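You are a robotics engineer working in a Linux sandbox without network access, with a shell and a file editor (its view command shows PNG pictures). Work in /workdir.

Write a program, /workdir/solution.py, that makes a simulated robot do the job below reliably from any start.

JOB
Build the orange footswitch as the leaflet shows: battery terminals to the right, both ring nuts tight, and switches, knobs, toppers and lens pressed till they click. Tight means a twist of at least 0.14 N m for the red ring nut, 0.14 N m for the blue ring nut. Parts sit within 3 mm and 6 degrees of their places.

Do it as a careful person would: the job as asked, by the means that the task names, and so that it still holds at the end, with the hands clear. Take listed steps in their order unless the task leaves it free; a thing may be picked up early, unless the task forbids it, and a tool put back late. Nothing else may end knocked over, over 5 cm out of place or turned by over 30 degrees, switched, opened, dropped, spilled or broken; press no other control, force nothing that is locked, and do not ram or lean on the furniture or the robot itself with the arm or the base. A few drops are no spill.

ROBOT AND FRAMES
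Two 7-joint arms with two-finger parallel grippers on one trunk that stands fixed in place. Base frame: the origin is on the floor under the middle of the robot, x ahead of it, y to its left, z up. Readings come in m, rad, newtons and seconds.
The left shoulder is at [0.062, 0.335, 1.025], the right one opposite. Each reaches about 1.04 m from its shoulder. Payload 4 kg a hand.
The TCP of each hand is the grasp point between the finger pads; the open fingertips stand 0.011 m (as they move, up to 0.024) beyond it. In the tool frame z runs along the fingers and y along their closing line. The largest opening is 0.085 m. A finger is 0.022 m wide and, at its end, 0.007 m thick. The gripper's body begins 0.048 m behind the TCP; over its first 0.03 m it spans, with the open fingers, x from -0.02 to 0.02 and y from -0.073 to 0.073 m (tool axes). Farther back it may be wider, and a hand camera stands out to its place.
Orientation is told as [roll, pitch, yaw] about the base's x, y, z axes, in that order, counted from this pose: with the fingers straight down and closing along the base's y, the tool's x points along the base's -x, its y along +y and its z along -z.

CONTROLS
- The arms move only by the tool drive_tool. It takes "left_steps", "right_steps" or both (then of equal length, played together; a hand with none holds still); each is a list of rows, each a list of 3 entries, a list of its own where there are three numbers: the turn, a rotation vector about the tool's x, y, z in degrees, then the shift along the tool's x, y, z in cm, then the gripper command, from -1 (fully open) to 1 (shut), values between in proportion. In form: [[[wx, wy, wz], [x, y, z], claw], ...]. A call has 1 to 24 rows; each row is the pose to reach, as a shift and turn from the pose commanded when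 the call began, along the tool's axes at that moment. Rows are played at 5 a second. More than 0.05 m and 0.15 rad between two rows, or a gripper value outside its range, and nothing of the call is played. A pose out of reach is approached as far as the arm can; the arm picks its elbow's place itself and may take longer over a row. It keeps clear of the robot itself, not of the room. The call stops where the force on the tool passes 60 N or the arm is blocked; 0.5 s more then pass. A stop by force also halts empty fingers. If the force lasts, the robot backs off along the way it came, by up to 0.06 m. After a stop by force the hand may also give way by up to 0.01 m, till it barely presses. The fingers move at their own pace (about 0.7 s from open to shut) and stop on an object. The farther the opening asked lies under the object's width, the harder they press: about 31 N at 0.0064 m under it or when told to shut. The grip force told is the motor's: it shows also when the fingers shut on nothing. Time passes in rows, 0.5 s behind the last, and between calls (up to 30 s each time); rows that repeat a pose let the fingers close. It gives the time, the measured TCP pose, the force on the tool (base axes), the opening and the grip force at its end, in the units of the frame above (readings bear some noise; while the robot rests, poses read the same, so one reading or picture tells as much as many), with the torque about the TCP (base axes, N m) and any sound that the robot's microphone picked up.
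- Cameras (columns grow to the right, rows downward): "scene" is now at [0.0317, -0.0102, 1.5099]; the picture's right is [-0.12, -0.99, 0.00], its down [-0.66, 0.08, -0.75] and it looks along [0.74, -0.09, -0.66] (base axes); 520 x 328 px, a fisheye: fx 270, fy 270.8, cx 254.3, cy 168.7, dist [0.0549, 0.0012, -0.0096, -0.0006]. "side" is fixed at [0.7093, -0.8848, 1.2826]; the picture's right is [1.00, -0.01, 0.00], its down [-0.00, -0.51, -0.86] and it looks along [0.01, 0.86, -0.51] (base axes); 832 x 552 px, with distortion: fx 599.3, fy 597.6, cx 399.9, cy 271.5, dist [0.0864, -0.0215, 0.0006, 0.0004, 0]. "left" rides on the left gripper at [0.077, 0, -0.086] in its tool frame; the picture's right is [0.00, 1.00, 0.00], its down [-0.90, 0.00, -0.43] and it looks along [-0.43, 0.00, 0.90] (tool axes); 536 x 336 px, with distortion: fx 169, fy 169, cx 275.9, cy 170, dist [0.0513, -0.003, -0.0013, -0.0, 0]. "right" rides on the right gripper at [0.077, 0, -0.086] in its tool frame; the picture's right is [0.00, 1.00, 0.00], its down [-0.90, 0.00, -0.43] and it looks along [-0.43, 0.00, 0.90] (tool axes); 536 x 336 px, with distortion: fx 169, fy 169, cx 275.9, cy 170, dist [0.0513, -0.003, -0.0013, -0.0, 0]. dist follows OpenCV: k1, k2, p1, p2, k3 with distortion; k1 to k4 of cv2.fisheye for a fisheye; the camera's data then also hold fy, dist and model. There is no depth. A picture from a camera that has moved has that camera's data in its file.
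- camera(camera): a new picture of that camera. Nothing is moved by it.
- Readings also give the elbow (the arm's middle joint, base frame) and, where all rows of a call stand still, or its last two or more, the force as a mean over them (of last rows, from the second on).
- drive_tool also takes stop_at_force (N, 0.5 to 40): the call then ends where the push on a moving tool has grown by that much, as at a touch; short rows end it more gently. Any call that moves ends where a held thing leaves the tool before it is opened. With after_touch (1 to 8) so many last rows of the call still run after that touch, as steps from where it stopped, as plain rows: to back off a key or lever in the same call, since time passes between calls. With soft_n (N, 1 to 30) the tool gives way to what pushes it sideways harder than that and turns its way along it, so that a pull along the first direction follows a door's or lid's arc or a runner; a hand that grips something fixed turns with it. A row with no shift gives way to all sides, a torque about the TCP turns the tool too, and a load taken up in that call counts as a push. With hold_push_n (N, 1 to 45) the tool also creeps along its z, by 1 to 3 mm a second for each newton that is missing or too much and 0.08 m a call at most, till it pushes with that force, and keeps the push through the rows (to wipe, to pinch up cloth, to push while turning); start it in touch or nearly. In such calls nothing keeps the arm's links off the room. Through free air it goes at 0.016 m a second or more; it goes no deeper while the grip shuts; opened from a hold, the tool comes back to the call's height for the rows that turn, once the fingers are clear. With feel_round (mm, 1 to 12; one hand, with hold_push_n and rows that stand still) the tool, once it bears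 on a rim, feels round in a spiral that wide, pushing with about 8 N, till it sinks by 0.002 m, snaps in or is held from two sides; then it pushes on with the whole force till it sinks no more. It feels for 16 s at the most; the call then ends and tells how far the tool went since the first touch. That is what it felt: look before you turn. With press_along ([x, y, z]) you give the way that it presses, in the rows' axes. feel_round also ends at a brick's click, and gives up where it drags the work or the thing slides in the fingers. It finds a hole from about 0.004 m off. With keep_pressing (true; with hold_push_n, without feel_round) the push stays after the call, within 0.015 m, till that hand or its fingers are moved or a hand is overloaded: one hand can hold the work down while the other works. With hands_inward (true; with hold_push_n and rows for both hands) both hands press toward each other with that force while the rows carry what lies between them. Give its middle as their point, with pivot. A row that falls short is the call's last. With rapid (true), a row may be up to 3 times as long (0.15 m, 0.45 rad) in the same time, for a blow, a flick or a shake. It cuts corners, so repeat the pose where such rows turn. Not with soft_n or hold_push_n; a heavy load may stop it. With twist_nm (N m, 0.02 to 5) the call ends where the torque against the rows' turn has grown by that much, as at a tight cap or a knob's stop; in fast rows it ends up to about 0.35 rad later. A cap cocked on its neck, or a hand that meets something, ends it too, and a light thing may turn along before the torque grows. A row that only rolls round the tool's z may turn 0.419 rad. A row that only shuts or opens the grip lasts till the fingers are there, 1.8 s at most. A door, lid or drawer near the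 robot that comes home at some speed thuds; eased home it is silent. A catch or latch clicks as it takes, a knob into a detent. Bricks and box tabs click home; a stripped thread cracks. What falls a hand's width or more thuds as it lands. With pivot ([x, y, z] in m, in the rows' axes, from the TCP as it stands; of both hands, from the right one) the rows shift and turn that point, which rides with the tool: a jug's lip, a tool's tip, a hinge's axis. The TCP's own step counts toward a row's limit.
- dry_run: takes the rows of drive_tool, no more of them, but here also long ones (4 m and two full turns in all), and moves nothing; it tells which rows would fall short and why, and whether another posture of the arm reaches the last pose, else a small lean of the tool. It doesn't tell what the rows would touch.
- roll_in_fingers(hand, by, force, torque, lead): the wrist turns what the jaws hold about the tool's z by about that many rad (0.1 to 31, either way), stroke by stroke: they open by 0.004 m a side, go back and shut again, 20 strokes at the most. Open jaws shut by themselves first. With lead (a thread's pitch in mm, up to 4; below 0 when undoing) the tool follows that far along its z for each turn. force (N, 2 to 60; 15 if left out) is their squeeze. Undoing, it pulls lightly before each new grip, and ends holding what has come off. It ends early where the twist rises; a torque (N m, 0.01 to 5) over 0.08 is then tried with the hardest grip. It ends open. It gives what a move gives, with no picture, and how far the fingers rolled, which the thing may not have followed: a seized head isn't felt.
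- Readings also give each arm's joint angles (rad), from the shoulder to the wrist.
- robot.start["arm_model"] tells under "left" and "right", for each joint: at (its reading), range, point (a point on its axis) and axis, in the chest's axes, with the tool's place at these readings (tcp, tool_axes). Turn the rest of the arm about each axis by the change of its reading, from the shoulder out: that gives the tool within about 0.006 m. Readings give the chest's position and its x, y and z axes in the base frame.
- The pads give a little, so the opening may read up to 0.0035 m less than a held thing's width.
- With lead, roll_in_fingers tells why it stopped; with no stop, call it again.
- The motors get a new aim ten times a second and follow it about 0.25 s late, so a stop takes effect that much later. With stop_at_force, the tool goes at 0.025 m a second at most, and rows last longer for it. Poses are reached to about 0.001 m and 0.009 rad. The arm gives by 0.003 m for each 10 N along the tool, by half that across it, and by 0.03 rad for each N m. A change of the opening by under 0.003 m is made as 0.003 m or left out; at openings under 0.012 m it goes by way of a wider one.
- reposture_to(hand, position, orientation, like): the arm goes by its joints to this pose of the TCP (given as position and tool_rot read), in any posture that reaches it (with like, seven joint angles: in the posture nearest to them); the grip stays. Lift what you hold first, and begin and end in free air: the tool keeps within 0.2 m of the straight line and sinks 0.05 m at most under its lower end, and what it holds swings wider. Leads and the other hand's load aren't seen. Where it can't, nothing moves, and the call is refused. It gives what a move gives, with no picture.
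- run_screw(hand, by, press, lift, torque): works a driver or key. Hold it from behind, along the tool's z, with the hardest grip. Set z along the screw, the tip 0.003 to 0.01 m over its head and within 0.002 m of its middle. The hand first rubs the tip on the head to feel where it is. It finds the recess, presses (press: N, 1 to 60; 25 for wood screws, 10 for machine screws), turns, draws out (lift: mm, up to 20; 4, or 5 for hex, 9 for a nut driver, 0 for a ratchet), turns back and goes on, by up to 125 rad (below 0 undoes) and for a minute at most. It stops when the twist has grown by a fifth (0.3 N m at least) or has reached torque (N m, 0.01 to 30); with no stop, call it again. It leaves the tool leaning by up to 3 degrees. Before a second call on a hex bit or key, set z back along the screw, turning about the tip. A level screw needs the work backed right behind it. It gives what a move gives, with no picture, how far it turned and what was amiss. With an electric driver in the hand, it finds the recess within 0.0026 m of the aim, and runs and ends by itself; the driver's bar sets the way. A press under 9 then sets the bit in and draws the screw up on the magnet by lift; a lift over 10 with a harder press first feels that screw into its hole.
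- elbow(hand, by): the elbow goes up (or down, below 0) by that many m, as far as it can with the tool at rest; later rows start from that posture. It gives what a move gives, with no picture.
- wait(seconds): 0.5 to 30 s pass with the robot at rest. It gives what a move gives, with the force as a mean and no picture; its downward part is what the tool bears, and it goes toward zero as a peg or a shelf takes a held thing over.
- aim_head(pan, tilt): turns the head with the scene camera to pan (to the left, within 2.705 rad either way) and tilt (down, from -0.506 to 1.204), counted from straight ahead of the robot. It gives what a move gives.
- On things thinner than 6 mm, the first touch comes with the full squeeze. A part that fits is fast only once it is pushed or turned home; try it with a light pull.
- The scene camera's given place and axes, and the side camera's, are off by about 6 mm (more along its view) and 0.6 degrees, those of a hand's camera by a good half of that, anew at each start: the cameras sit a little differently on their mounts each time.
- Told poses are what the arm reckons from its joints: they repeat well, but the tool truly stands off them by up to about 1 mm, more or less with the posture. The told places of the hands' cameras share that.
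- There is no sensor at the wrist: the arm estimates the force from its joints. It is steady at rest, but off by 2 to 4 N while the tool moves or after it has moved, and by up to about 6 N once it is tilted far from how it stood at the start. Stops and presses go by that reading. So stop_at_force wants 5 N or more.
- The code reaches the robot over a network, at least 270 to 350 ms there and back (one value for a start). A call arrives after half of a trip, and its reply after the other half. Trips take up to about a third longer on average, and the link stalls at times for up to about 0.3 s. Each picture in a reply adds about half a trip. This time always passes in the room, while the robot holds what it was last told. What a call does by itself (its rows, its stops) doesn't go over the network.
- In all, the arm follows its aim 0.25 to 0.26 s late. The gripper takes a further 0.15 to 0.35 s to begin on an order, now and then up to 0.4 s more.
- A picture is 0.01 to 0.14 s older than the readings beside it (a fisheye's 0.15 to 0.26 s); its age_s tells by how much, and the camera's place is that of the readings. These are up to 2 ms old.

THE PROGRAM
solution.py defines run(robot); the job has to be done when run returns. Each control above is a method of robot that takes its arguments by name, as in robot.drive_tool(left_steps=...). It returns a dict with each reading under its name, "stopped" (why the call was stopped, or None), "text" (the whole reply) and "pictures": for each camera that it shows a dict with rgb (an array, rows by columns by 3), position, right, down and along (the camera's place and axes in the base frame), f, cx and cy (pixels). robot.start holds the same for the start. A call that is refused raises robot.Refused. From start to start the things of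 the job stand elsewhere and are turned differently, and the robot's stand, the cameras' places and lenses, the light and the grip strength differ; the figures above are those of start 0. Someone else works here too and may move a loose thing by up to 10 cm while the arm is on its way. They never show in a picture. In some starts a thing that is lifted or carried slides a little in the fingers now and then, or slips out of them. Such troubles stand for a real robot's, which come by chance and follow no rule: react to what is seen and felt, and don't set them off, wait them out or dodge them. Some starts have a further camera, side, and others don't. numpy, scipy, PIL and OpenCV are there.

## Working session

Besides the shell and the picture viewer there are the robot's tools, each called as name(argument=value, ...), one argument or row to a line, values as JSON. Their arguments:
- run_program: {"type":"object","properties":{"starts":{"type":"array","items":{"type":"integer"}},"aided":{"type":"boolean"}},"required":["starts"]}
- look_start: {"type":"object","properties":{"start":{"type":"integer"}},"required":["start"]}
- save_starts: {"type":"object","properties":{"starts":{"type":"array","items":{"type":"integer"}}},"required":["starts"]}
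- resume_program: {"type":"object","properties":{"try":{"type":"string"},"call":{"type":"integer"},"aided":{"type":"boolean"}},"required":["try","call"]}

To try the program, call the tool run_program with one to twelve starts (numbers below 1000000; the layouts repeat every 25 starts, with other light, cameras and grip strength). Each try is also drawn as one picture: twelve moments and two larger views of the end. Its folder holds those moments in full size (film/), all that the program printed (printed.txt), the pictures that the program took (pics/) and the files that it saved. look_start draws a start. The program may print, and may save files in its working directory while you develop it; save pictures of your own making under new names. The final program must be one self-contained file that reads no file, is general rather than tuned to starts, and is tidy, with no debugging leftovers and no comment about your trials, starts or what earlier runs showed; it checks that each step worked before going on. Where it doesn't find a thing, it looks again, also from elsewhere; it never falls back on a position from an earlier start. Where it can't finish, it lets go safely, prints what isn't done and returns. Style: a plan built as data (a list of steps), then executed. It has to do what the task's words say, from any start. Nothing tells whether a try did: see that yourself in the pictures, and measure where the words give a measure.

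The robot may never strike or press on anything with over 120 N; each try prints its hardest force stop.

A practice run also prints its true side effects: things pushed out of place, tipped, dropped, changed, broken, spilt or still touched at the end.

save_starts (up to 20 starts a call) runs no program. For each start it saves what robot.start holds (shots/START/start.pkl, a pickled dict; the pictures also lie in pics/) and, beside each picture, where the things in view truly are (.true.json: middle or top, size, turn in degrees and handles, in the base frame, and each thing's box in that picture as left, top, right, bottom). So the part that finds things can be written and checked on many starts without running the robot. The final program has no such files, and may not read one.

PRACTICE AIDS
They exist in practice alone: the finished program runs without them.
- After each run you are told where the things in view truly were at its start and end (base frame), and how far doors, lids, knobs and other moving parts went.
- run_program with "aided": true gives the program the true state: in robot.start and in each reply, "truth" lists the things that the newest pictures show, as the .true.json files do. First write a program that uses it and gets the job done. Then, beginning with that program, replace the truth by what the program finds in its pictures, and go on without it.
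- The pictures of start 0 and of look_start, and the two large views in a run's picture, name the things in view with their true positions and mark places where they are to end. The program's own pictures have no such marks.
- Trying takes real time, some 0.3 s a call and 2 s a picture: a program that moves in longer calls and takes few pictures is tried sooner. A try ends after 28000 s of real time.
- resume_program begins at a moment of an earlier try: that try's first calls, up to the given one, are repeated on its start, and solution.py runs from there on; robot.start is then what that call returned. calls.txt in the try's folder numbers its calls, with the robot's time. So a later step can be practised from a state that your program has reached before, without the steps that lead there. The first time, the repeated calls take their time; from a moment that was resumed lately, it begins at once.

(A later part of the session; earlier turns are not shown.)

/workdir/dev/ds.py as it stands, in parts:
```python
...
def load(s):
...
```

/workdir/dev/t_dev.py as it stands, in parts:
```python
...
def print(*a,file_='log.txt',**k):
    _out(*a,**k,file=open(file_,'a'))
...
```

View /workdir/runs/042_start12003/film.png

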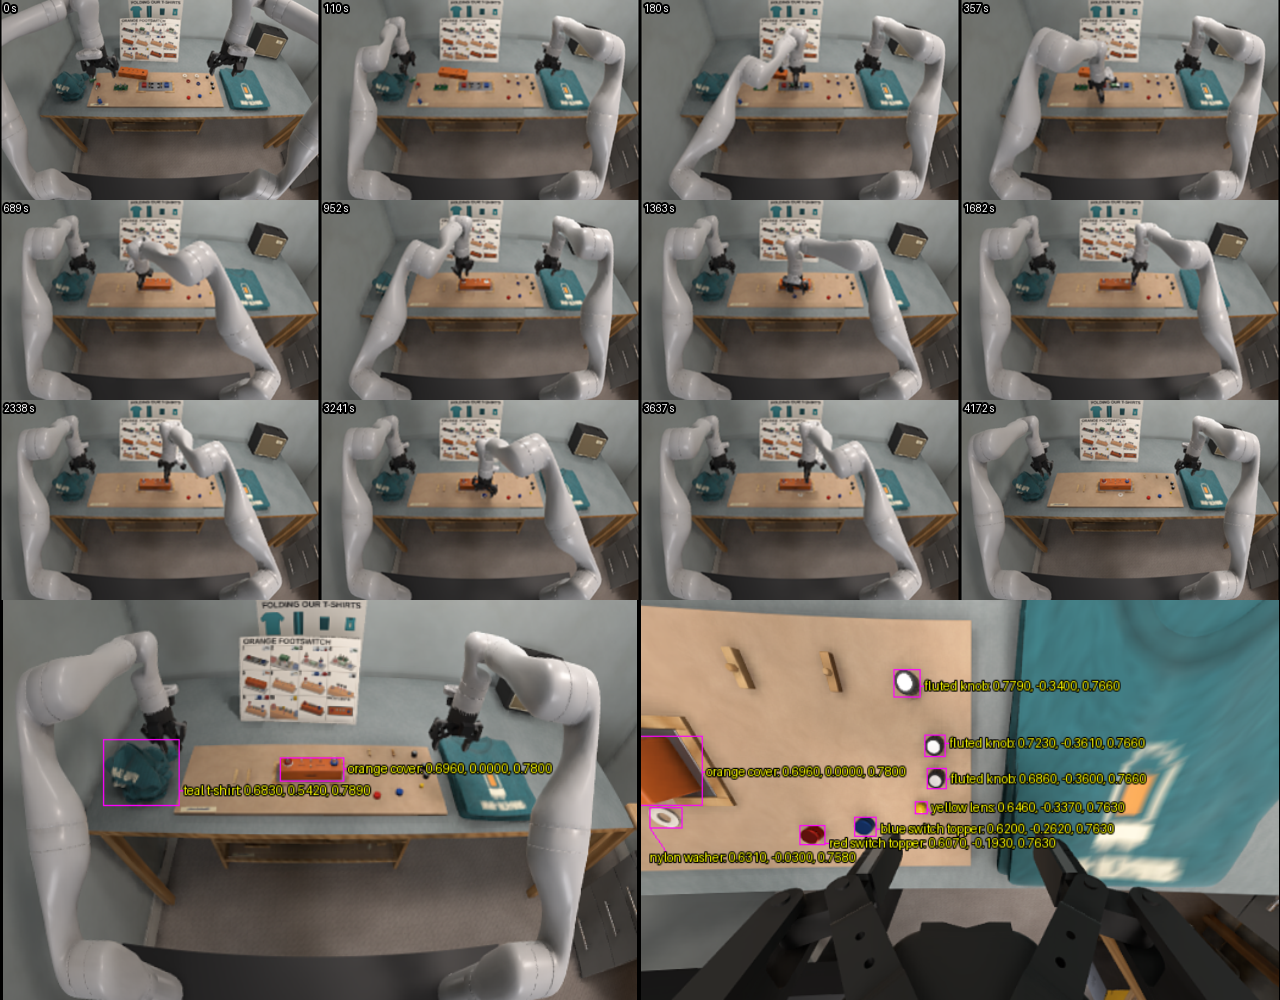

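```bash
cd /workdir/dev; cat pv.py sv.py; cat src/60_bench.py src/70_porter.py src/90_main.py
```

```text
# pv.py RUNFOLDER from to [crop] : contact sheet of a clean run's pictures
import glob,json,re,cv2,sys,numpy as np
from PIL import Image
d='/workdir/runs/'+sys.argv[1];a,b=int(sys.argv[2]),int(sys.argv[3])
fs=sorted(glob.glob(d+'/pics/*.png'),key=lambda f:int(re.findall(r'\d+',f)[-1]))
ims=[]
for f in fs:
    n=int(re.findall(r'\d+',f)[-1])
    if a<=n<=b and ('left' in f or 'right' in f):
        im=np.array(Image.open(f).convert('RGB'))
        im=cv2.resize(im[80:290,171:381],(315,315),interpolation=cv2.INTER_CUBIC) if len(sys.argv)>4 else im.copy()
        ims.append(cv2.putText(im,f.split('/')[-1][:-4],(3,14),0,.5,(255,255,0),1))
w=5 if len(sys.argv)>4 else 3
ims+=[ims[0]*0]*(-len(ims)%w)
Image.fromarray(np.vstack([np.hstack(ims[i:i+w]) for i in range(0,len(ims),w)])).save('/workdir/dev/a.png')
import json,glob,numpy as np,re,sys,cv2
from PIL import Image
rows=[]
for run in sys.argv[1:]:
    run,*k=run.split(':');k=int(k[0]) if k else 0
    d='/workdir/runs/'+run
    L=[l.split() for l in open(d+'/calls.txt')]
    fs=sorted([f for f in glob.glob(d+'/pics/*.json') if not f.split('/')[-1].startswith('000')],key=lambda f:int(re.findall(r'\d+',f.split('/')[-1])[0]))
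    cams=[l for l in L if l[3]=='camera'];J=[json.load(open(f)) for f in fs]
    hi=[abs(j['position'][2]-.962)<.003 and abs(j['along'][0])<.03 for j in J]
    starts=[i for i in range(18,len(J)-4) if all(hi[i:i+4]) and not any(hi[i-4:i-1]) and not hi[i-1]]
    i=starts[k];ims=[]
    print(run,[cams[s][0] for s in starts])
    for n in range(i-4,i+1):
        print('  ',fs[n].split('/')[-1][:-5],cams[n][0],cams[n][1],'gap',int(cams[n][0])-int(cams[n-1][0])-1,np.round(J[n]['position'],3),np.round(J[n]['along'],2))
    print('  ',[(l[0],l[1]) for l in L[int(cams[i-2][0])-1:int(cams[i-1][0])]])
    for n in (i-4,i-3,i-2,i-1):
        im=np.array(Image.open(fs[n][:-4]+'png').convert('RGB'));im=cv2.resize(im[20:320,96:456],None,fx=1.05,fy=1.05)
        ims.append(cv2.putText(im,run[-5:]+' '+cams[n][0],(3,14),0,.5,(255,255,0),1))
    rows.append(np.hstack(ims))
Image.fromarray(np.vstack(rows)).save('a.png')


# ------------------------------------------------------------------ looking and getting about

class Bench:
    """Both arms at the bench: how they move over it and what they see on it."""

    def __init__(self, robot, things):
        self.link, self.things, self.scene = Link(robot), things, None
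        self.arms = [Arm(self.link, hand) for hand in HANDS]

    def get_ready(self):
        """Brings the hands over the bench, finds the plate, calibrates the cameras and surveys the parts."""
        for arm in self.arms:
            arm.unwind()
        for arm in self.arms:
            arm.go(pose([0.64, np.clip(arm.aim[1, 3], -0.35, 0.15), 0.95], arm.unrolled(0.2)[:3, :3]))
        for arm in self.arms:
            arm.go(pose([0.66, arm.side * 0.27, 0.91], tool_axes(np.pi)))
            arm.raise_elbow()
            arm.unwind()
        plate, views = self.seek_plate(), []
        for arm in self.arms[::-1]:
            arm.plate = plate
            seen = self.view_plate(arm) + self.view_side(arm)
            arm.camera.mount, arm.plate, share = calibrate(seen, plate)
            print("calib", arm.hand, round(share, 2), arm.plate[:3, 3], round(np.degrees(heading(arm.plate[:3, 0])), 2))  #DBG
            if share < 0.4:
                raise Setback(f"the {arm.hand} camera doesn't show the plate clearly")
            arm.go(self.parking(arm))
            arm.parked = True
            views += seen
        both = sum(arm.plate for arm in self.arms)
        self.scene = Scene(pose(both[:3, 3] / 2, turn(heading(both[:3, 0]) * EZ)), self.things)
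        self.scene.find_cloth(views)
        self.scene.search(views)
        for t in self.things: print(t.name, t.pose is not None and brief(t.pose))  #DBG

    def seek_plate(self):
        for arm in self.arms[::-1]:
            home = arm.aim
            for x, aside in itertools.product((0.74, 0.62), (0.08, 0.28)):
                arm.go(arm.camera_over(np.array([x, arm.side * aside, BENCH_HEIGHT]), np.pi, 0.22), settle=1)
                plate = find_plate(arm.look())
                if plate is not None:
                    return plate
            arm.go(home)
        raise Setback("the plate isn't to be seen")

    def view_plate(self, arm):
        views, outward = [], np.pi - arm.side * np.pi / 2
        for x, aside, yaw, opening in ((0, 0.05, -outward, 0.05), (0.025, 0, np.pi, 0.025), (0, 0.03, outward, WIDEST)):
            arm.go(arm.camera_over(arm.plate[:3, 3] + [x, arm.side * aside, 0], yaw, 0.175), opening, settle=2)
            views.append(arm.look())
        return views

    def view_side(self, arm):
        """Pictures of the arm's half of the bench."""
        views = []
        for x, aside in ((0.065, 0.12), (-0.075, 0.21), (0.065, 0.30), (-0.055, 0.39)):
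            goal = arm.camera_over(arm.plate[:3, 3] + [x, arm.side * aside, 0], np.pi - arm.side * np.pi / 2, 0.205)
            if self.scene:
                self.travel(arm, goal, WIDEST)
            else:
                arm.go(goal, WIDEST, settle=1)
            views.append(arm.look())
        return views

    @staticmethod
    def parking(arm):
        return pose(arm.plate[:3, 3] + [-0.015, arm.side * 0.4, 0.135], tool_axes(np.pi))

    def park(self, arm):
        if not arm.parked:
            self.fly(arm, self.parking(arm))
            arm.parked = True

    def travel(self, arm, goal, opening=None):
        """Takes the arm to a pose, once the other one is out of the way."""
        for other in self.arms:
            if other is not arm:
                self.park(other)
        arm.parked = False
        self.fly(arm, goal, opening)

    def fly(self, arm, goal, opening=None):
        """Goes up, over all that is or may be on the bench, and down, swinging out no farther than needed."""
        arm.unwind()
        points, step, margin = gripper_points(40, 85), 0.045, 0.012
        if arm.load:
            points = np.vstack([points, apply(arm.load.held, arm.load.thing.kind.skin[::5])])
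            step, margin = 0.03, margin + arm.load.sag
        farthest = max(0.88, *(apply(T, points)[:, 0].max() for T in (arm.aim, goal)))

        def across(height):
            a, b = (shifted(T, max(height - T[2, 3], 0) * EZ) for T in (arm.aim, goal))
            return [shifted(T, min(farthest - apply(T, points)[:, 0].max(), 0) * EX)
                    for T in [a] + arm.route(a, b, step)]

        path = across(0)
        dense = np.array([shifted(a, f * (b - a)[:3, 3]) for a, b in zip(path, path[1:]) for f in (0, 0.33, 0.67)]
                         + [goal])
        tallest = max((X[:, 2].max() for X in self.scene.bodies(t for t in self.things if not t.mounted)), default=0)
        far = np.linalg.norm((goal - arm.aim)[:2, 3]) > 0.1
        rise = overlap(dense, points, self.scene.clutter(tallest * far)) + margin
        ascent = []
        if rise.max() > 0:
            path = across((dense[:, 2, 3] + rise)[rise > 0].max())
            ascent = between(arm.aim, path[0], step)
            path += path[-1:] + between(path[-1], goal, step)
        arm.sweep(ascent + path, opening, len(ascent))

    def vantage(self, arm, point, earlier, side, floor):
        """A tool pose over the `floor` that shows the point closely and at a slant: from the given `side`
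        (a direction, or zero), and from another side than the earlier views."""
        axes = [turn(-lean * DEG * EY) @ tool_axes(yaw * DEG) for lean in (0, 20, 40) for yaw in range(0, 360, 15)]
        rays = [MOUNT[:3, :3] @ [0, np.sin(a), np.cos(a)] for a in np.radians([-20, -5, 7])]
        options = [(pose(point - R @ (MOUNT[:3, 3] + far * ray), R), R @ ray, far)
                   for R, ray, far in itertools.product(axes, rays, (0.135, 0.15, 0.17, 0.2, 0.24, 0.3))]
        T, ray, far = (np.array(column) for column in zip(*options))
        line = point - ray[:, None] * np.arange(0.04, 0.13, 0.01)[:, None]
        cost = far / 0.01 + 0.5 * abs(arm.posture(T)[2] - arm.roll) + 12 * (1 + T[:, 2, 2])
        cost += 10 * (self.scene.cloth.at(line) > line[..., 2]).any(1) + 12 * abs(np.arccos(-ray[:, 2]) - 0.55)
        cost += 20 * (ray * side).sum(1)
        for view in earlier:
            cost += 12 * np.clip(1 - np.arccos(np.clip(ray @ unit(point - view.eye[:3, 3]), -1, 1)) / 0.75, 0, 1)
        fits = arm.reaches(T) & (ray[:, 2] < -0.55)
        fits[fits] = overlap(T[fits], gripper_points(85), self.scene.clutter(floor)) < -0.012
        if not fits.any():
            raise Setback(f"the {arm.hand} hand can't get a view of {point.round(2)}")
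        return T[np.where(fits, cost, np.inf).argmin()]

    def nearest_arm(self, point):
        return self.arms[0] if point[1] > 0 else self.arms[1]

    def view_point(self, arm, point, earlier=(), side=0, floor=0.0):
        self.travel(arm, self.vantage(arm, point, earlier, side, floor), WIDEST)
        return arm.look()

    def see_plate(self, arm, view):
        """Follows the plate, which has some play in its jig: by the sockets, or by the cover once that is on."""
        cover = [t for t in self.things if t.mounted and t.kind is COVER]
        kind, place = (LID, inv(self.scene.plate) @ cover[0].pose) if cover else (PLATE, np.eye(4))
        front = self.scene.bodies(t for t in self.things if t.mounted
                                  and (t.pose[2, 3] > self.scene.level + 0.04 or not cover))
        if arm.load:
            front += [apply(view.tool @ arm.load.held, piece.corners) for piece in arm.load.thing.kind.pieces]
        free = view.free & ~view.paint(front, inv(view.eye), 1)

        def moved(plate, x):
            return nudged(plate, [x[0], x[1], 0, 0, 0, x[2]])

        x, share = fit(lambda x: [Sight(view, kind, inv(view.eye) @ moved(arm.plate, x) @ place, free)],  #DBG
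                       [MM, MM, 0.01], (4, 3, 2), 12)  #DBG
        print("plate", (x[:2] / MM).round(1), round(x[2] / DEG, 2), round(share, 2)); NOTE("plate", view, kind, moved(arm.plate, x) @ place, free)  #DBG
        x, _ = fit(lambda x: [Sight(view, kind, inv(view.eye) @ moved(arm.plate, x) @ place, free)],
                   [MM, MM, 0.01], (4, 3, 2), 12)
        for each in self.arms:
            each.plate = moved(each.plate, x)

    def survey(self):
        """Looks over the whole bench anew, for all parts that are still loose."""
        views = []
        for arm in sorted(self.arms, key=lambda arm: arm.parked):
            views += [self.view_point(arm, arm.plate[:3, 3] + [0, arm.side * 0.05, 0.04])] + self.view_side(arm)
        for thing in self.things:
            if not thing.mounted:
                thing.forget()
        self.scene.search(views)
        for t in self.things: t.mounted or print("  survey", t.name, t.pose is not None and brief(t.pose))  #DBG

    def seek(self, thing):
        """Looks at one part of the bench after another, beginning where the thing last was, till it is found."""
        centre = self.scene.plate[:3, 3]
        trace = centre if thing.trace is None else np.r_[thing.trace[:2], self.scene.level]
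        points = [centre + [x, y, 0] for x in (-0.14, 0, 0.14) for y in np.linspace(-0.48, 0.48, 7)]
        views = []
        for point in [trace, trace] + sorted(points, key=lambda point: np.linalg.norm(point - trace)):
            floor = self.scene.level + 0.075 * (abs(point[1] - centre[1]) > 0.3)
            views = views[-1:] + [self.view_point(self.nearest_arm(point), point, views[-1:], floor=floor)]
            self.scene.search(views)
            print("seek", thing.name, point.round(2), thing.pose is not None and brief(thing.pose))  #DBG
            if thing.pose is not None:
                return
        raise Setback(f"the {thing.name} isn't to be found")

    def examine(self, thing, arm):
        """Looks closely at where the thing was, from more sides if it lies oddly or its pose is in doubt.
        Returns whether it is still there."""
        scene, was = self.scene, thing.pose[:3, 3]
        support, views = scene.support(thing), []
        for count in (2, 3, 4):
            point = thing.pose[:3, 3]
            while len(views) < count:
                views.append(self.view_point(arm, point, views))
            (value, P), *rivals = scene.rank_poses(thing, point, views, support)
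            print("examine", thing.name, len(views), round(value, 2), P is not None and brief(P)); P is not None and [NOTE("exam", q.view, thing, P, q.free) for q in scene.witness(thing, point, views)(P)]; TRUE(thing, P)  #DBG
            if value < 0.3:
                break
            thing.pose = P
            usual = value > 0.78 and P[2, 2] > -0.1 and abs(P[2, :3]).max() > 0.998
            in_doubt = any(other > value - 0.04 and thing.kind.apart(P, Q) > 1 for other, Q in rivals)
            if not in_doubt and (usual or count > 2):
                break
        if value > FOUND - 0.1:
            thing.views = views
            return np.linalg.norm(P[:2, 3] - was[:2]) < 0.03
        scene.mirages.append((thing.kind, was))
        thing.forget()
        scene.search(views)
        return False

    def find_top(self, battery, arm):
        """Tells the battery's top from its bottom, which looks the same, by where its wide terminal is."""
        view = self.view_point(arm, apply(battery.pose, WIDE_TERMINAL[0] * EX), side=battery.pose[:3, 0])

        def greenness(P):
            red, green, blue = view.sample(view.project(apply(P, WIDE_TERMINAL))[None])[0].T
            return np.mean((green - red) / (red + green + blue + 0.1))

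        print("top", greenness(battery.pose), greenness(battery.pose @ pose(R=turn(np.pi * EX)))); NOTE("term", view, battery, battery.pose, view.free)  #DBG
        battery.pose = min(battery.pose, battery.pose @ pose(R=turn(np.pi * EX)), key=greenness)

    def locate(self, thing, arm=None):
        """Makes sure where the thing lies now, as this arm sees it if it is still there."""
        for _ in range(5):
            if thing.pose is None:
                self.seek(thing)
            arm = arm or self.nearest_arm(thing.pose[:3, 3])
            if self.examine(thing, arm):
                if thing.kind is BATTERY and thing.pose[2, 2] < 0.7:
                    self.find_top(thing, arm)
                return
            arm = None
        raise Setback(f"the {thing.name} isn't to be made out")


# ------------------------------------------------------------------ taking parts and putting them down

ASKEW = 10 * DEG


class Porter(Bench):
    """Takes parts and puts them down. `shunned` are the tool poses that went wrong with the part at hand."""

    def __init__(self, robot, things):
        super().__init__(robot, things)
        self.shunned = []

    @staticmethod
    def span(kind, held):
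        """How far a thing in this pose in the tool frame reaches toward each pad."""
        x, y, z = apply(held, kind.skin).T
        y = y[(abs(x) < 0.014) & (z < 0.026)]
        return np.array([y.min(initial=0), y.max(initial=0)])

    def opening_for(self, thing, T):
        """How far to open the fingers round the thing, and the tool pose T raised as that asks for."""
        girth, hard = 2 * abs(self.span(thing.kind, inv(T) @ thing.pose)).max(), self.scene.obstacles(thing)
        openings = [min(round(girth / MM + spare), 85) for spare in SPARES]
        rises, near = (np.maximum([overlap(T[None], gripper_points(opening), relief)[0] for opening in openings], 0)
                       for relief in (hard, hard.widened(2)))
        n = np.argmin(near + 2 * rises - np.array(SPARES) * 0.1 * MM)
        return openings[n] * MM, shifted(T, min(rises[n], 3 * MM) * approach(T))

    @staticmethod
    def clearance(thing, T, opening):
        """How far the tool has to rise from T for its fingertips to be well over the thing."""
        top = apply(thing.pose, thing.kind.corners)[:, 2].max()
        return max(top + 8 * MM - apply(T, finger_bodies(opening)[0])[:, 2].min(), 0.012)

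    def centre_load(self, arm):
        """Follows how the pads push the held thing: to their middle, and square to them as far as its width shows."""
        load, kind = arm.load, arm.load.thing.kind
        y, excess = load.held[1, :3], arm.width - load.width
        axis = unit(y * [1, 1, 0]) if kind.spins == 24 else np.round(y / abs(y).max() * 0.51)
        kept = excess / max(np.ptp(self.span(kind, load.held)) - load.width, excess) if excess > MM else 0
        load.held = nudged(load.held, np.r_[0, 0, 0, (1 - kept) * swing(load.held[:3, :3] @ axis, EY)])
        load.held[1, 3] -= self.span(kind, load.held).mean() if kept else load.held[1, 3]

    def last_look(self, arm, thing):
        """How the thing's pose has to be corrected, or None if it isn't there any more."""
        view, point = arm.look(), thing.pose[:3, 3]
        views = [view] + [v for v in thing.views if v.camera is arm.camera]
        P = slide(thing.pose, self.scene.witness(thing, point, views, 2))
        value = score(self.scene.witness(thing, point, [view])(P))
        print("hover", round(value, 2), brief(P), ((P - thing.pose)[:3, 3] / MM).round(1)); [NOTE("hover", q.view, thing, P, q.free) for q in self.scene.witness(thing, point, [view])(P)]  #DBG
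        if value < 0.2 or np.linalg.norm(P[:3, 3] - point) > 5 * MM:
            return None
        round_and_upright = thing.kind.spins == 24 and abs(P[2, 2]) > 0.9
        return pose(P[:3, 3] - point) if round_and_upright else P @ inv(thing.pose)

    def pick(self, thing, move, seen=True):
        """Takes the thing, after a last look if it has been `seen` where it lies.

        Returns whether that went as planned. If not, the hand is empty and clear of the thing.
        """
        arm = move.arm
        opening, T = self.opening_for(thing, move.pick)
        over = self.clearance(thing, T, opening)
        self.travel(arm, shifted(T, max(over + 4 * MM, 0.025) * approach(T)), max(opening, 0.045))
        correction = self.last_look(arm, thing) if seen else np.eye(4)
        if correction is None:
            return False
        thing.pose, T = correction @ thing.pose, correction @ T
        arm.go(shifted(T, over * approach(T)), opening, settle=2)
        top = apply(thing.pose, thing.kind.pieces[0].corners)[:, 2].max()
        depth = top - apply(T, finger_bodies(opening)[0])[:, 2].min()
        if arm.touch(T, 10, 3 * MM * (depth < 3 * MM), 5 * MM) > max(0.4 * depth, 3 * MM):
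            arm.rise(over)
            raise Setback(f"the fingers met something at the {thing.name}")
        T, square = arm.tool, (move.width + 1) * MM
        held = inv(T) @ thing.pose
        if not square - 5 * MM < arm.grip(0) < max(square, np.ptp(self.span(thing.kind, held))) + 2.5 * MM:
            print("wrong width", round(arm.width / MM, 1))  #DBG
            arm.grip(max(opening, arm.width + 5 * MM))
            arm.rise(over)
            return False
        arm.load = Load(thing, held, min(arm.width, square), T)
        self.centre_load(arm)
        print("grip", round(arm.width / MM, 1), np.degrees(turn_of(arm.load.held[:3, :3] @ held[:3, :3].T)).round(1), (arm.load.held - held)[:3, 3].round(4) / MM)  #DBG
        thing.forget()
        return True

    def see_load(self, arm):
        """Finds how the thing sits in the fingers now, where a long one may have swung down. Returns the view."""
        load, view = arm.load, arm.look()
        self.centre_load(arm)
        free = self.scene.unhidden(view, load.thing, apply(view.tool, load.held[:3, 3]))

        def sights(held):
            return [Sight(view, load.thing.kind, inv(arm.camera.mount) @ held, free)]

        def refined(held, handicap):
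            spread = [MM, 0.5 * MM, 2 * MM, 0.01, 0.04, 0.01]
            x, share = fit(lambda x: sights(nudged(held, x)), spread, (9, 6, 4, 3, 3), 16)
            return score(sights(nudged(held, x))) + 0.4 * share - handicap, nudged(held, x)

        results = [refined(load.held, 0)]
        if load.thing.kind.radius > 0.05:
            pivot, down = pose((tip_depth(arm.width) - 0.008) * EZ), -view.tool[2, :3] * [1, 0, 1]
            swung = [shifted(pivot @ pose(R=turn(by * DEG * EY)) @ inv(pivot) @ load.held, sunk * MM * down)
                     for by in range(-42, 43, 6) for sunk in (0, 4, 8)]
            results.append(refined(max(swung, key=lambda held: score(sights(held))), 0.12))
        was = load.held  #DBG
        load.held = max(results, key=first)[1]
        print("in hand", round(score(sights(was)), 2), round(score(sights(load.held)), 2), ((load.held - was)[:3, 3] / MM).round(1), np.degrees(turn_of(load.held[:3, :3] @ was[:3, :3].T)).round(1), round(arm.width / MM, 1), np.array([r[0] for r in results]).round(2)); NOTE("held", view, load.thing, load.held, free)  #DBG
        return view

    @staticmethod
    def tool_for(load, goal, near):
        """The tool pose nearest to `near` that has the held thing at the goal."""
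        T, spins = goal @ inv(load.held), load.thing.kind.spins
        spin = turn_of(goal[:3, :3].T @ near[:3, :3] @ T[:3, :3].T @ goal[:3, :3])[2]
        return goal @ spun(spin - wrap(spin, 2 * np.pi / spins) * (spins < 24)) @ inv(load.held)

    def let_go(self, arm):
        """Opens the fingers a little and draws them out. The thing is taken to lie where it was held."""
        load, arm.load = arm.load, None
        load.thing.pose = arm.tool @ load.held
        opening, _ = self.opening_for(load.thing, arm.tool)
        arm.grip(max(opening, arm.width + 4 * MM))
        arm.rise(self.clearance(load.thing, arm.aim, opening))

    def put_down(self, arm, goal, planned):
        """Stands the held thing on the board in the goal pose, with the tool about as planned.
        If it hangs askew, the board levels it."""
        load = arm.load
        print("stop", brief(planned, True))  #DBG
        self.shunned.append(planned)
        self.travel(arm, shifted(planned, (0.025 + load.sag) * EZ))
        self.see_load(arm)
        T, force = self.tool_for(load, goal, planned), 6
        if angle(T[:3, 2], planned[:3, 2]) > ASKEW:
            T, force = planned, 15
        else:
            arm.go(shifted(T, 0.02 * EZ))
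        if arm.touch(T, force, 4 * MM, 3 * MM) > 8 * MM + 0.2 * load.sag:
            raise Setback(f"something is in the way of putting the {load.thing.name} down")
        self.shunned.pop()
        self.let_go(arm)
        load.thing.pose[2, 3] = self.scene.level - load.thing.kind.lowest(load.thing.pose[:3, :3])

    @staticmethod
    def fingertips_at(arm, point, yaw, opening):
        """The tool pose that has the fingertips at the point, leaning as little as the arm's reach allows."""
        outward = unit((point - arm.shoulder) * [1, 1, 0])
        for lean in (0, 1, 2, 4, 8, 14, 22, 32, 42, 52):
            R = turn(lean * DEG * np.cross(outward, EZ)) @ tool_axes(yaw)
            T = pose(point - tip_depth(opening) * R[:, 2], R)
            if arm.reaches(T):
                return T
        raise Setback(f"the {arm.hand} hand doesn't reach {point.round(2)}")

    def drag(self, thing):
        """Draws a thing that no grip fits toward the open board, with shut fingertips pressed on its top."""
        middle, body = thing.pose[:3, 3], thing.bodies()[0]
        aside = (middle - self.scene.plate[:3, 3]) * [1, 1, 0]
        way = -EX if aside[0] > 0.1 else unit(aside)
        behind = np.clip(((middle - body) @ way).max() - 6 * MM, 0, 0.025)
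        point = np.r_[(middle - behind * way)[:2], body[:, 2].max()]
        arm = self.nearest_arm(point)
        T = self.fingertips_at(arm, point, np.pi, 0)
        print("drag", brief(T, True))  #DBG
        if overlap(T[None], gripper_points(0), self.scene.obstacles(thing))[0] < 2 * MM:
            self.travel(arm, shifted(T, 0.03 * EZ), 0)
            if arm.touch(T, 6, 0.02) < 0.012:
                pressed = shifted(arm.aim, -1.5 * MM * EZ)
                arm.play([pressed] + between(pressed, shifted(pressed, 0.045 * way), 5 * MM), stop_at_force=25)
            arm.rise(0.03)

    def free_hands(self):
        """Puts what is still held back where it was taken from, and notes where a thing was lost."""
        for arm in self.arms:
            if arm.load and self.link.clicked:
                self.let_go(arm)
            elif arm.load:
                load, arm.load = arm.load, None
                load.thing.trace = arm.tool[:3, 3]
                load.width = min(load.width, arm.grip(0))
                if load.width > MM:
                    arm.load = load
                    way = inv(arm.tool) @ load.origin
                    if np.linalg.norm(way[:3, 3]) > 0.02 or np.linalg.norm(turn_of(way[:3, :3])) > ASKEW:
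                        self.travel(arm, shifted(load.origin, (0.03 + load.sag) * EZ))
                    arm.touch(load.origin, 10, 3 * MM)
                    self.let_go(arm)


def run(robot):
    plan = make_plan()
    builder = Builder(robot, [step.thing for step in plan])
    while plan and builder.carry_out(plan[0]):
        plan.pop(0)
    builder.withdraw()
    if plan:
        print("Not done:", ", ".join(f"{step.action} the {step.thing.name}" for step in plan))
    else:
        print("The footswitch is built.")
```

```bash
cd /workdir/runs/042_start12003; head -5 calls.txt; grep -n "roll_in" calls.txt | head -20; python3 - <<'E'
import glob,json,re,numpy as np
d='.'
L=[l.split() for l in open('calls.txt')]
fs=sorted([f for f in glob.glob('pics/*.json') if not f.split('/')[-1].startswith('000')],key=lambda f:int(re.findall(r'\d+',f.split('/')[-1])[0]))
cams=[l for l in L if l[3]=='camera']
print(len(fs),len(cams))
for f,c in zip(fs,cams):
    j=json.load(open(f))
    t=float(c[1].rstrip('s'))if c[1][0].isdigit() else 0
    if 950<t<2500: print(f[5:-5],c[0],c[1],np.round(j['position'],3),np.round(j['along'],2))
E
```

```text
1 1.8 s drive_tool
2 3.7 s drive_tool
3 9.1 s drive_tool
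4 10.6 s elbow
5 11.7 s drive_tool
447:447 1024.9 s roll_in_fingers
456:456 1104.8 s roll_in_fingers
466:466 1152.6 s roll_in_fingers
927:927 2198.0 s roll_in_fingers
936:936 2272.0 s roll_in_fingers
945:945 2337.7 s roll_in_fingers
954:954 2376.8 s roll_in_fingers
962:962 2438.4 s roll_in_fingers
971:971 2456.9 s roll_in_fingers
1073:1073 2710.1 s roll_in_fingers
1082:1082 2776.3 s roll_in_fingers
1091:1091 2842.4 s roll_in_fingers
1100:1100 2907.5 s roll_in_fingers
1109:1109 2973.5 s roll_in_fingers
1118:1118 2992.0 s roll_in_fingers
1373:1373 3572.1 s roll_in_fingers
1382:1382 3637.4 s roll_in_fingers
1391:1391 3703.0 s roll_in_fingers
1400:1400 3767.5 s roll_in_fingers
1409:1409 3833.6 s roll_in_fingers
331 331
491_left 441 952.5 [0.756 0.109 0.943] [-0.36 -0.24 -0.9 ]
528_right 475 1170.3 [ 0.783 -0.249  0.871] [-0.41 -0.11 -0.9 ]
530_right 477 1176.1 [ 0.688 -0.21   0.871] [ 0.22 -0.37 -0.9 ]
532_right 479 1180.4 [ 0.696 -0.199  0.89 ] [ 0.14 -0.41 -0.9 ]
538_right 485 1190.8 [ 0.644 -0.012  0.975] [ 0.3  -0.31 -0.9 ]
542_right 489 1197.1 [0.645 0.002 0.905] [ 0.31 -0.3  -0.9 ]
544_right 491 1201.2 [ 0.756 -0.12   0.957] [-0.   -0.43 -0.9 ]
546_right 493 1204.5 [ 0.621 -0.209  0.957] [ 0.   -0.43 -0.9 ]
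548_right 495 1207.7 [ 0.761 -0.299  0.957] [ 0.   -0.43 -0.9 ]
550_right 497 1210.7 [ 0.641 -0.389  0.957] [ 0.   -0.43 -0.9 ]
553_left 500 1220.1 [0.745 0.001 0.909] [-0.3   0.31 -0.9 ]
555_left 502 1224.0 [0.759 0.123 0.96 ] [ 0.    0.43 -0.9 ]
558_left 504 1227.4 [0.62  0.212 0.96 ] [ 0.    0.43 -0.9 ]
560_left 506 1230.6 [0.76  0.301 0.96 ] [-0.    0.43 -0.9 ]
562_left 508 1233.8 [0.64  0.392 0.96 ] [ 0.    0.43 -0.9 ]
565_right 511 1248.5 [ 0.752 -0.028  0.936] [-0.37 -0.22 -0.9 ]
567_right 513 1253.7 [ 0.729 -0.122  0.936] [-0.21  0.37 -0.9 ]
570_right 516 1263.3 [ 0.646 -0.023  0.93 ] [ 0.31 -0.31 -0.9 ]
576_left 522 1281.6 [ 0.662 -0.088  0.977] [ 0.4   0.18 -0.9 ]
584_left 529 1296.3 [0.618 0.085 0.884] [ 0.01 -0.54 -0.84]
593_left 538 1312.0 [0.681 0.035 0.871] [-0.37 -0.22 -0.9 ]
600_left 545 1326.5 [ 0.553 -0.018  0.871] [ 0.42  0.11 -0.9 ]
608_right 553 1344.9 [0.667 0.056 0.89 ] [-0.29 -0.32 -0.9 ]
615_right 560 1356.8 [0.682 0.037 0.871] [-0.37 -0.22 -0.9 ]
621_right 565 1366.6 [0.558 0.019 0.871] [ 0.42 -0.11 -0.9 ]
623_right 567 1370.8 [0.546 0.02  0.89 ] [ 0.42 -0.09 -0.9 ]
630_right 574 1382.2 [0.549 0.022 0.872] [ 0.42 -0.11 -0.9 ]
633_right 577 1389.4 [0.673 0.038 0.872] [-0.37 -0.22 -0.9 ]
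635_right 579 1393.4 [0.685 0.035 0.89 ] [-0.39 -0.18 -0.9 ]
643_right 587 1407.7 [0.746 0.002 0.906] [-0.3 -0.3 -0.9]
645_right 589 1411.7 [ 0.761 -0.122  0.957] [-0.   -0.43 -0.9 ]
647_right 591 1415.3 [ 0.622 -0.21   0.957] [-0.   -0.43 -0.9 ]
649_right 593 1418.4 [ 0.762 -0.299  0.957] [-0.   -0.43 -0.9 ]
651_right 595 1421.4 [ 0.641 -0.39   0.957] [-0.   -0.43 -0.9 ]
656_left 600 1432.3 [0.745 0.001 0.908] [-0.3   0.31 -0.9 ]
659_left 602 1436.1 [0.76  0.123 0.96 ] [-0.01  0.43 -0.9 ]
661_left 604 1439.5 [0.62  0.212 0.96 ] [-0.    0.43 -0.9 ]
663_left 606 1442.8 [0.76  0.302 0.96 ] [-0.    0.43 -0.9 ]
665_left 608 1446.0 [0.639 0.392 0.96 ] [-0.    0.43 -0.9 ]
670_right 613 1462.9 [ 0.749 -0.019  0.924] [-0.31 -0.3  -0.9 ]
672_right 615 1468.1 [ 0.75  -0.117  0.923] [-0.31  0.3  -0.9 ]
676_right 619 1476.4 [ 0.653 -0.122  0.922] [ 0.42  0.41 -0.81]
687_right 630 1500.5 [ 0.697 -0.118  0.967] [-0.05  0.43 -0.9 ]
695_right 637 1514.4 [ 0.654 -0.035  0.922] [ 0.3 -0.3 -0.9]
697_right 639 1519.9 [ 0.76  -0.044  0.923] [-0.37 -0.22 -0.9 ]
699_right 641 1526.2 [ 0.729 -0.14   0.92 ] [-0.11  0.41 -0.9 ]
701_right 643 1532.6 [ 0.777 -0.156  0.916] [-0.44  0.54 -0.71]
708_right 650 1545.4 [ 0.773 -0.114  0.918] [-0.37  0.22 -0.9 ]
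710_right 652 1550.5 [ 0.749 -0.018  0.919] [-0.22 -0.38 -0.9 ]
712_right 654 1556.6 [ 0.65  -0.055  0.915] [ 0.42 -0.11 -0.9 ]
714_right 656 1561.8 [ 0.646 -0.046  0.937] [ 0.38 -0.16 -0.91]
721_right 663 1574.0 [ 0.645 -0.055  0.915] [ 0.42 -0.11 -0.9 ]
723_right 665 1579.6 [ 0.745 -0.013  0.915] [-0.21 -0.37 -0.9 ]
725_right 667 1585.4 [ 0.772 -0.115  0.915] [-0.37  0.22 -0.9 ]
727_right 669 1590.8 [ 0.775 -0.125  0.936] [-0.34  0.25 -0.91]
735_right 676 1602.1 [ 0.774 -0.12   0.916] [-0.37  0.22 -0.9 ]
737_right 678 1607.2 [ 0.751 -0.026  0.915] [-0.22 -0.37 -0.9 ]
739_right 680 1611.8 [ 0.713 -0.044  0.873] [-0.   -0.43 -0.9 ]
744_right 685 1622.7 [ 0.746 -0.17   0.872] [-0.22  0.37 -0.9 ]
746_right 687 1628.8 [ 0.702 -0.195  0.893] [ 0.06  0.49 -0.87]
753_right 694 1641.3 [ 0.728 -0.184  0.875] [-0.11  0.42 -0.9 ]
756_right 697 1649.5 [ 0.712 -0.05   0.875] [ 0.   -0.43 -0.9 ]
758_right 699 1654.9 [ 0.716 -0.055  0.908] [-0.   -0.3  -0.96]
765_right 706 1666.5 [ 0.715 -0.044  0.876] [-0.   -0.43 -0.9 ]
768_right 709 1674.4 [ 0.748 -0.171  0.876] [-0.21  0.37 -0.9 ]
772_right 712 1683.9 [ 0.745 -0.057  0.904] [-0.17 -0.33 -0.93]
779_right 719 1696.4 [ 0.716 -0.043  0.875] [-0.   -0.43 -0.9 ]
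782_right 722 1704.2 [ 0.749 -0.171  0.875] [-0.22  0.37 -0.9 ]
784_right 724 1710.0 [ 0.735 -0.207  0.88 ] [-0.11  0.61 -0.79]
791_right 731 1722.3 [ 0.731 -0.113  0.904] [-0.21  0.38 -0.9 ]
794_right 734 1729.7 [ 0.76  -0.127  0.957] [ 0.   -0.43 -0.9 ]
796_right 736 1733.3 [ 0.621 -0.211  0.956] [ 0.   -0.43 -0.9 ]
798_right 738 1736.5 [ 0.76  -0.3    0.957] [ 0.   -0.43 -0.9 ]
800_right 740 1739.5 [ 0.641 -0.389  0.957] [ 0.   -0.43 -0.9 ]
803_left 743 1747.8 [ 0.745 -0.     0.91 ] [-0.31  0.3  -0.9 ]
805_left 745 1751.7 [0.759 0.122 0.96 ] [ 0.    0.43 -0.9 ]
807_left 747 1755.0 [0.62  0.211 0.96 ] [ 0.    0.43 -0.9 ]
809_left 749 1758.2 [0.759 0.302 0.96 ] [ 0.    0.43 -0.9 ]
811_left 751 1761.2 [0.639 0.391 0.96 ] [ 0.    0.43 -0.9 ]
815_right 754 1776.5 [ 0.716 -0.04   0.875] [-0.   -0.43 -0.9 ]
818_right 757 1784.5 [ 0.75  -0.168  0.875] [-0.21  0.37 -0.9 ]
828_right 767 1805.2 [ 0.717 -0.17   0.915] [ 0.04  0.65 -0.76]
836_right 775 1819.6 [ 0.666 -0.069  0.874] [ 0.31 -0.3  -0.9 ]
841_right 780 1832.0 [ 0.748 -0.171  0.875] [-0.22  0.37 -0.9 ]
846_right 785 1847.3 [ 0.653 -0.06   0.889] [ 0.38 -0.38 -0.84]
853_right 792 1859.1 [ 0.672 -0.051  0.875] [ 0.21 -0.37 -0.9 ]
857_right 795 1867.8 [ 0.74  -0.169  0.876] [-0.21  0.37 -0.9 ]
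860_left 798 1880.8 [ 0.734 -0.153  0.917] [-0.05  0.17 -0.98]
866_left 804 1891.8 [ 0.607 -0.172  0.909] [ 0.05  0.19 -0.98]
872_left 810 1903.5 [ 0.571 -0.172  0.871] [ 0.31  0.3  -0.9 ]
875_left 813 1911.4 [ 0.68  -0.086  0.871] [-0.37 -0.22 -0.9 ]
878_right 816 1921.2 [ 0.681 -0.079  0.889] [-0.35 -0.26 -0.9 ]
885_right 823 1933.2 [ 0.684 -0.086  0.872] [-0.37 -0.21 -0.9 ]
890_right 828 1943.8 [ 0.591 -0.179  0.871] [ 0.22  0.37 -0.9 ]
892_right 830 1948.1 [ 0.583 -0.184  0.889] [ 0.23  0.36 -0.9 ]
899_right 837 1959.6 [ 0.586 -0.183  0.871] [ 0.22  0.37 -0.9 ]
905_right 842 1969.1 [ 0.686 -0.106  0.871] [-0.41 -0.11 -0.9 ]
909_right 846 1976.4 [ 0.697 -0.126  0.89 ] [-0.43  0.02 -0.9 ]
916_right 853 1988.2 [ 0.692 -0.104  0.872] [-0.41 -0.11 -0.9 ]
921_right 858 1997.8 [ 0.592 -0.18   0.872] [ 0.22  0.37 -0.9 ]
926_right 863 2014.0 [ 0.554 -0.102  0.89 ] [ 0.42 -0.08 -0.9 ]
933_right 870 2028.5 [ 0.658 -0.055  0.871] [-0.21 -0.37 -0.9 ]
935_right 872 2034.3 [ 0.552 -0.092  0.884] [ 0.42 -0.11 -0.9 ]
941_left 878 2050.4 [ 0.687 -0.091  0.9  ] [-0.3  -0.09 -0.95]
947_left 884 2061.4 [ 0.725 -0.119  0.988] [-0.15  0.27 -0.95]
954_left 890 2073.7 [ 0.676 -0.138  0.923] [ 0.2   0.42 -0.89]
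961_left 897 2086.7 [ 0.674 -0.002  0.922] [ 0.2  -0.41 -0.89]
963_left 899 2090.4 [0.695 0.123 0.909] [-0.   -0.43 -0.9 ]
966_left 902 2098.8 [0.759 0.126 0.96 ] [-0.    0.43 -0.9 ]
968_left 904 2102.1 [0.62  0.212 0.961] [ 0.    0.43 -0.9 ]
970_left 906 2105.3 [0.76  0.302 0.96 ] [ 0.    0.43 -0.9 ]
972_left 908 2108.2 [0.64 0.39 0.96] [ 0.    0.43 -0.9 ]
975_right 911 2116.6 [0.744 0.001 0.904] [-0.31 -0.31 -0.9 ]
977_right 913 2120.6 [ 0.759 -0.121  0.957] [ 0.   -0.43 -0.9 ]
979_right 915 2123.9 [ 0.621 -0.21   0.957] [-0.   -0.43 -0.9 ]
981_right 917 2127.1 [ 0.762 -0.299  0.957] [-0.   -0.43 -0.9 ]
983_right 919 2130.1 [ 0.641 -0.389  0.958] [-0.   -0.43 -0.9 ]
985_right 921 2138.8 [0.71  0.009 0.94 ] [-0.08 -0.42 -0.9 ]
1048_right 981 2475.2 [0.713 0.002 0.924] [-0.11 -0.41 -0.9 ]
1050_right 983 2480.4 [ 0.762 -0.082  0.924] [-0.41  0.12 -0.9 ]
1052_right 985 2485.4 [ 0.77  -0.069  0.936] [-0.43  0.   -0.9 ]
1059_right 992 2498.0 [ 0.758 -0.035  0.916] [-0.37 -0.21 -0.9 ]
```

```bash
cd /workdir/dev; python3 pv.py 042_start12003 528 701 c; cp a.png b.png; python3 pv.py 042_start12003 702 860 c
```

```text
(no output)
```

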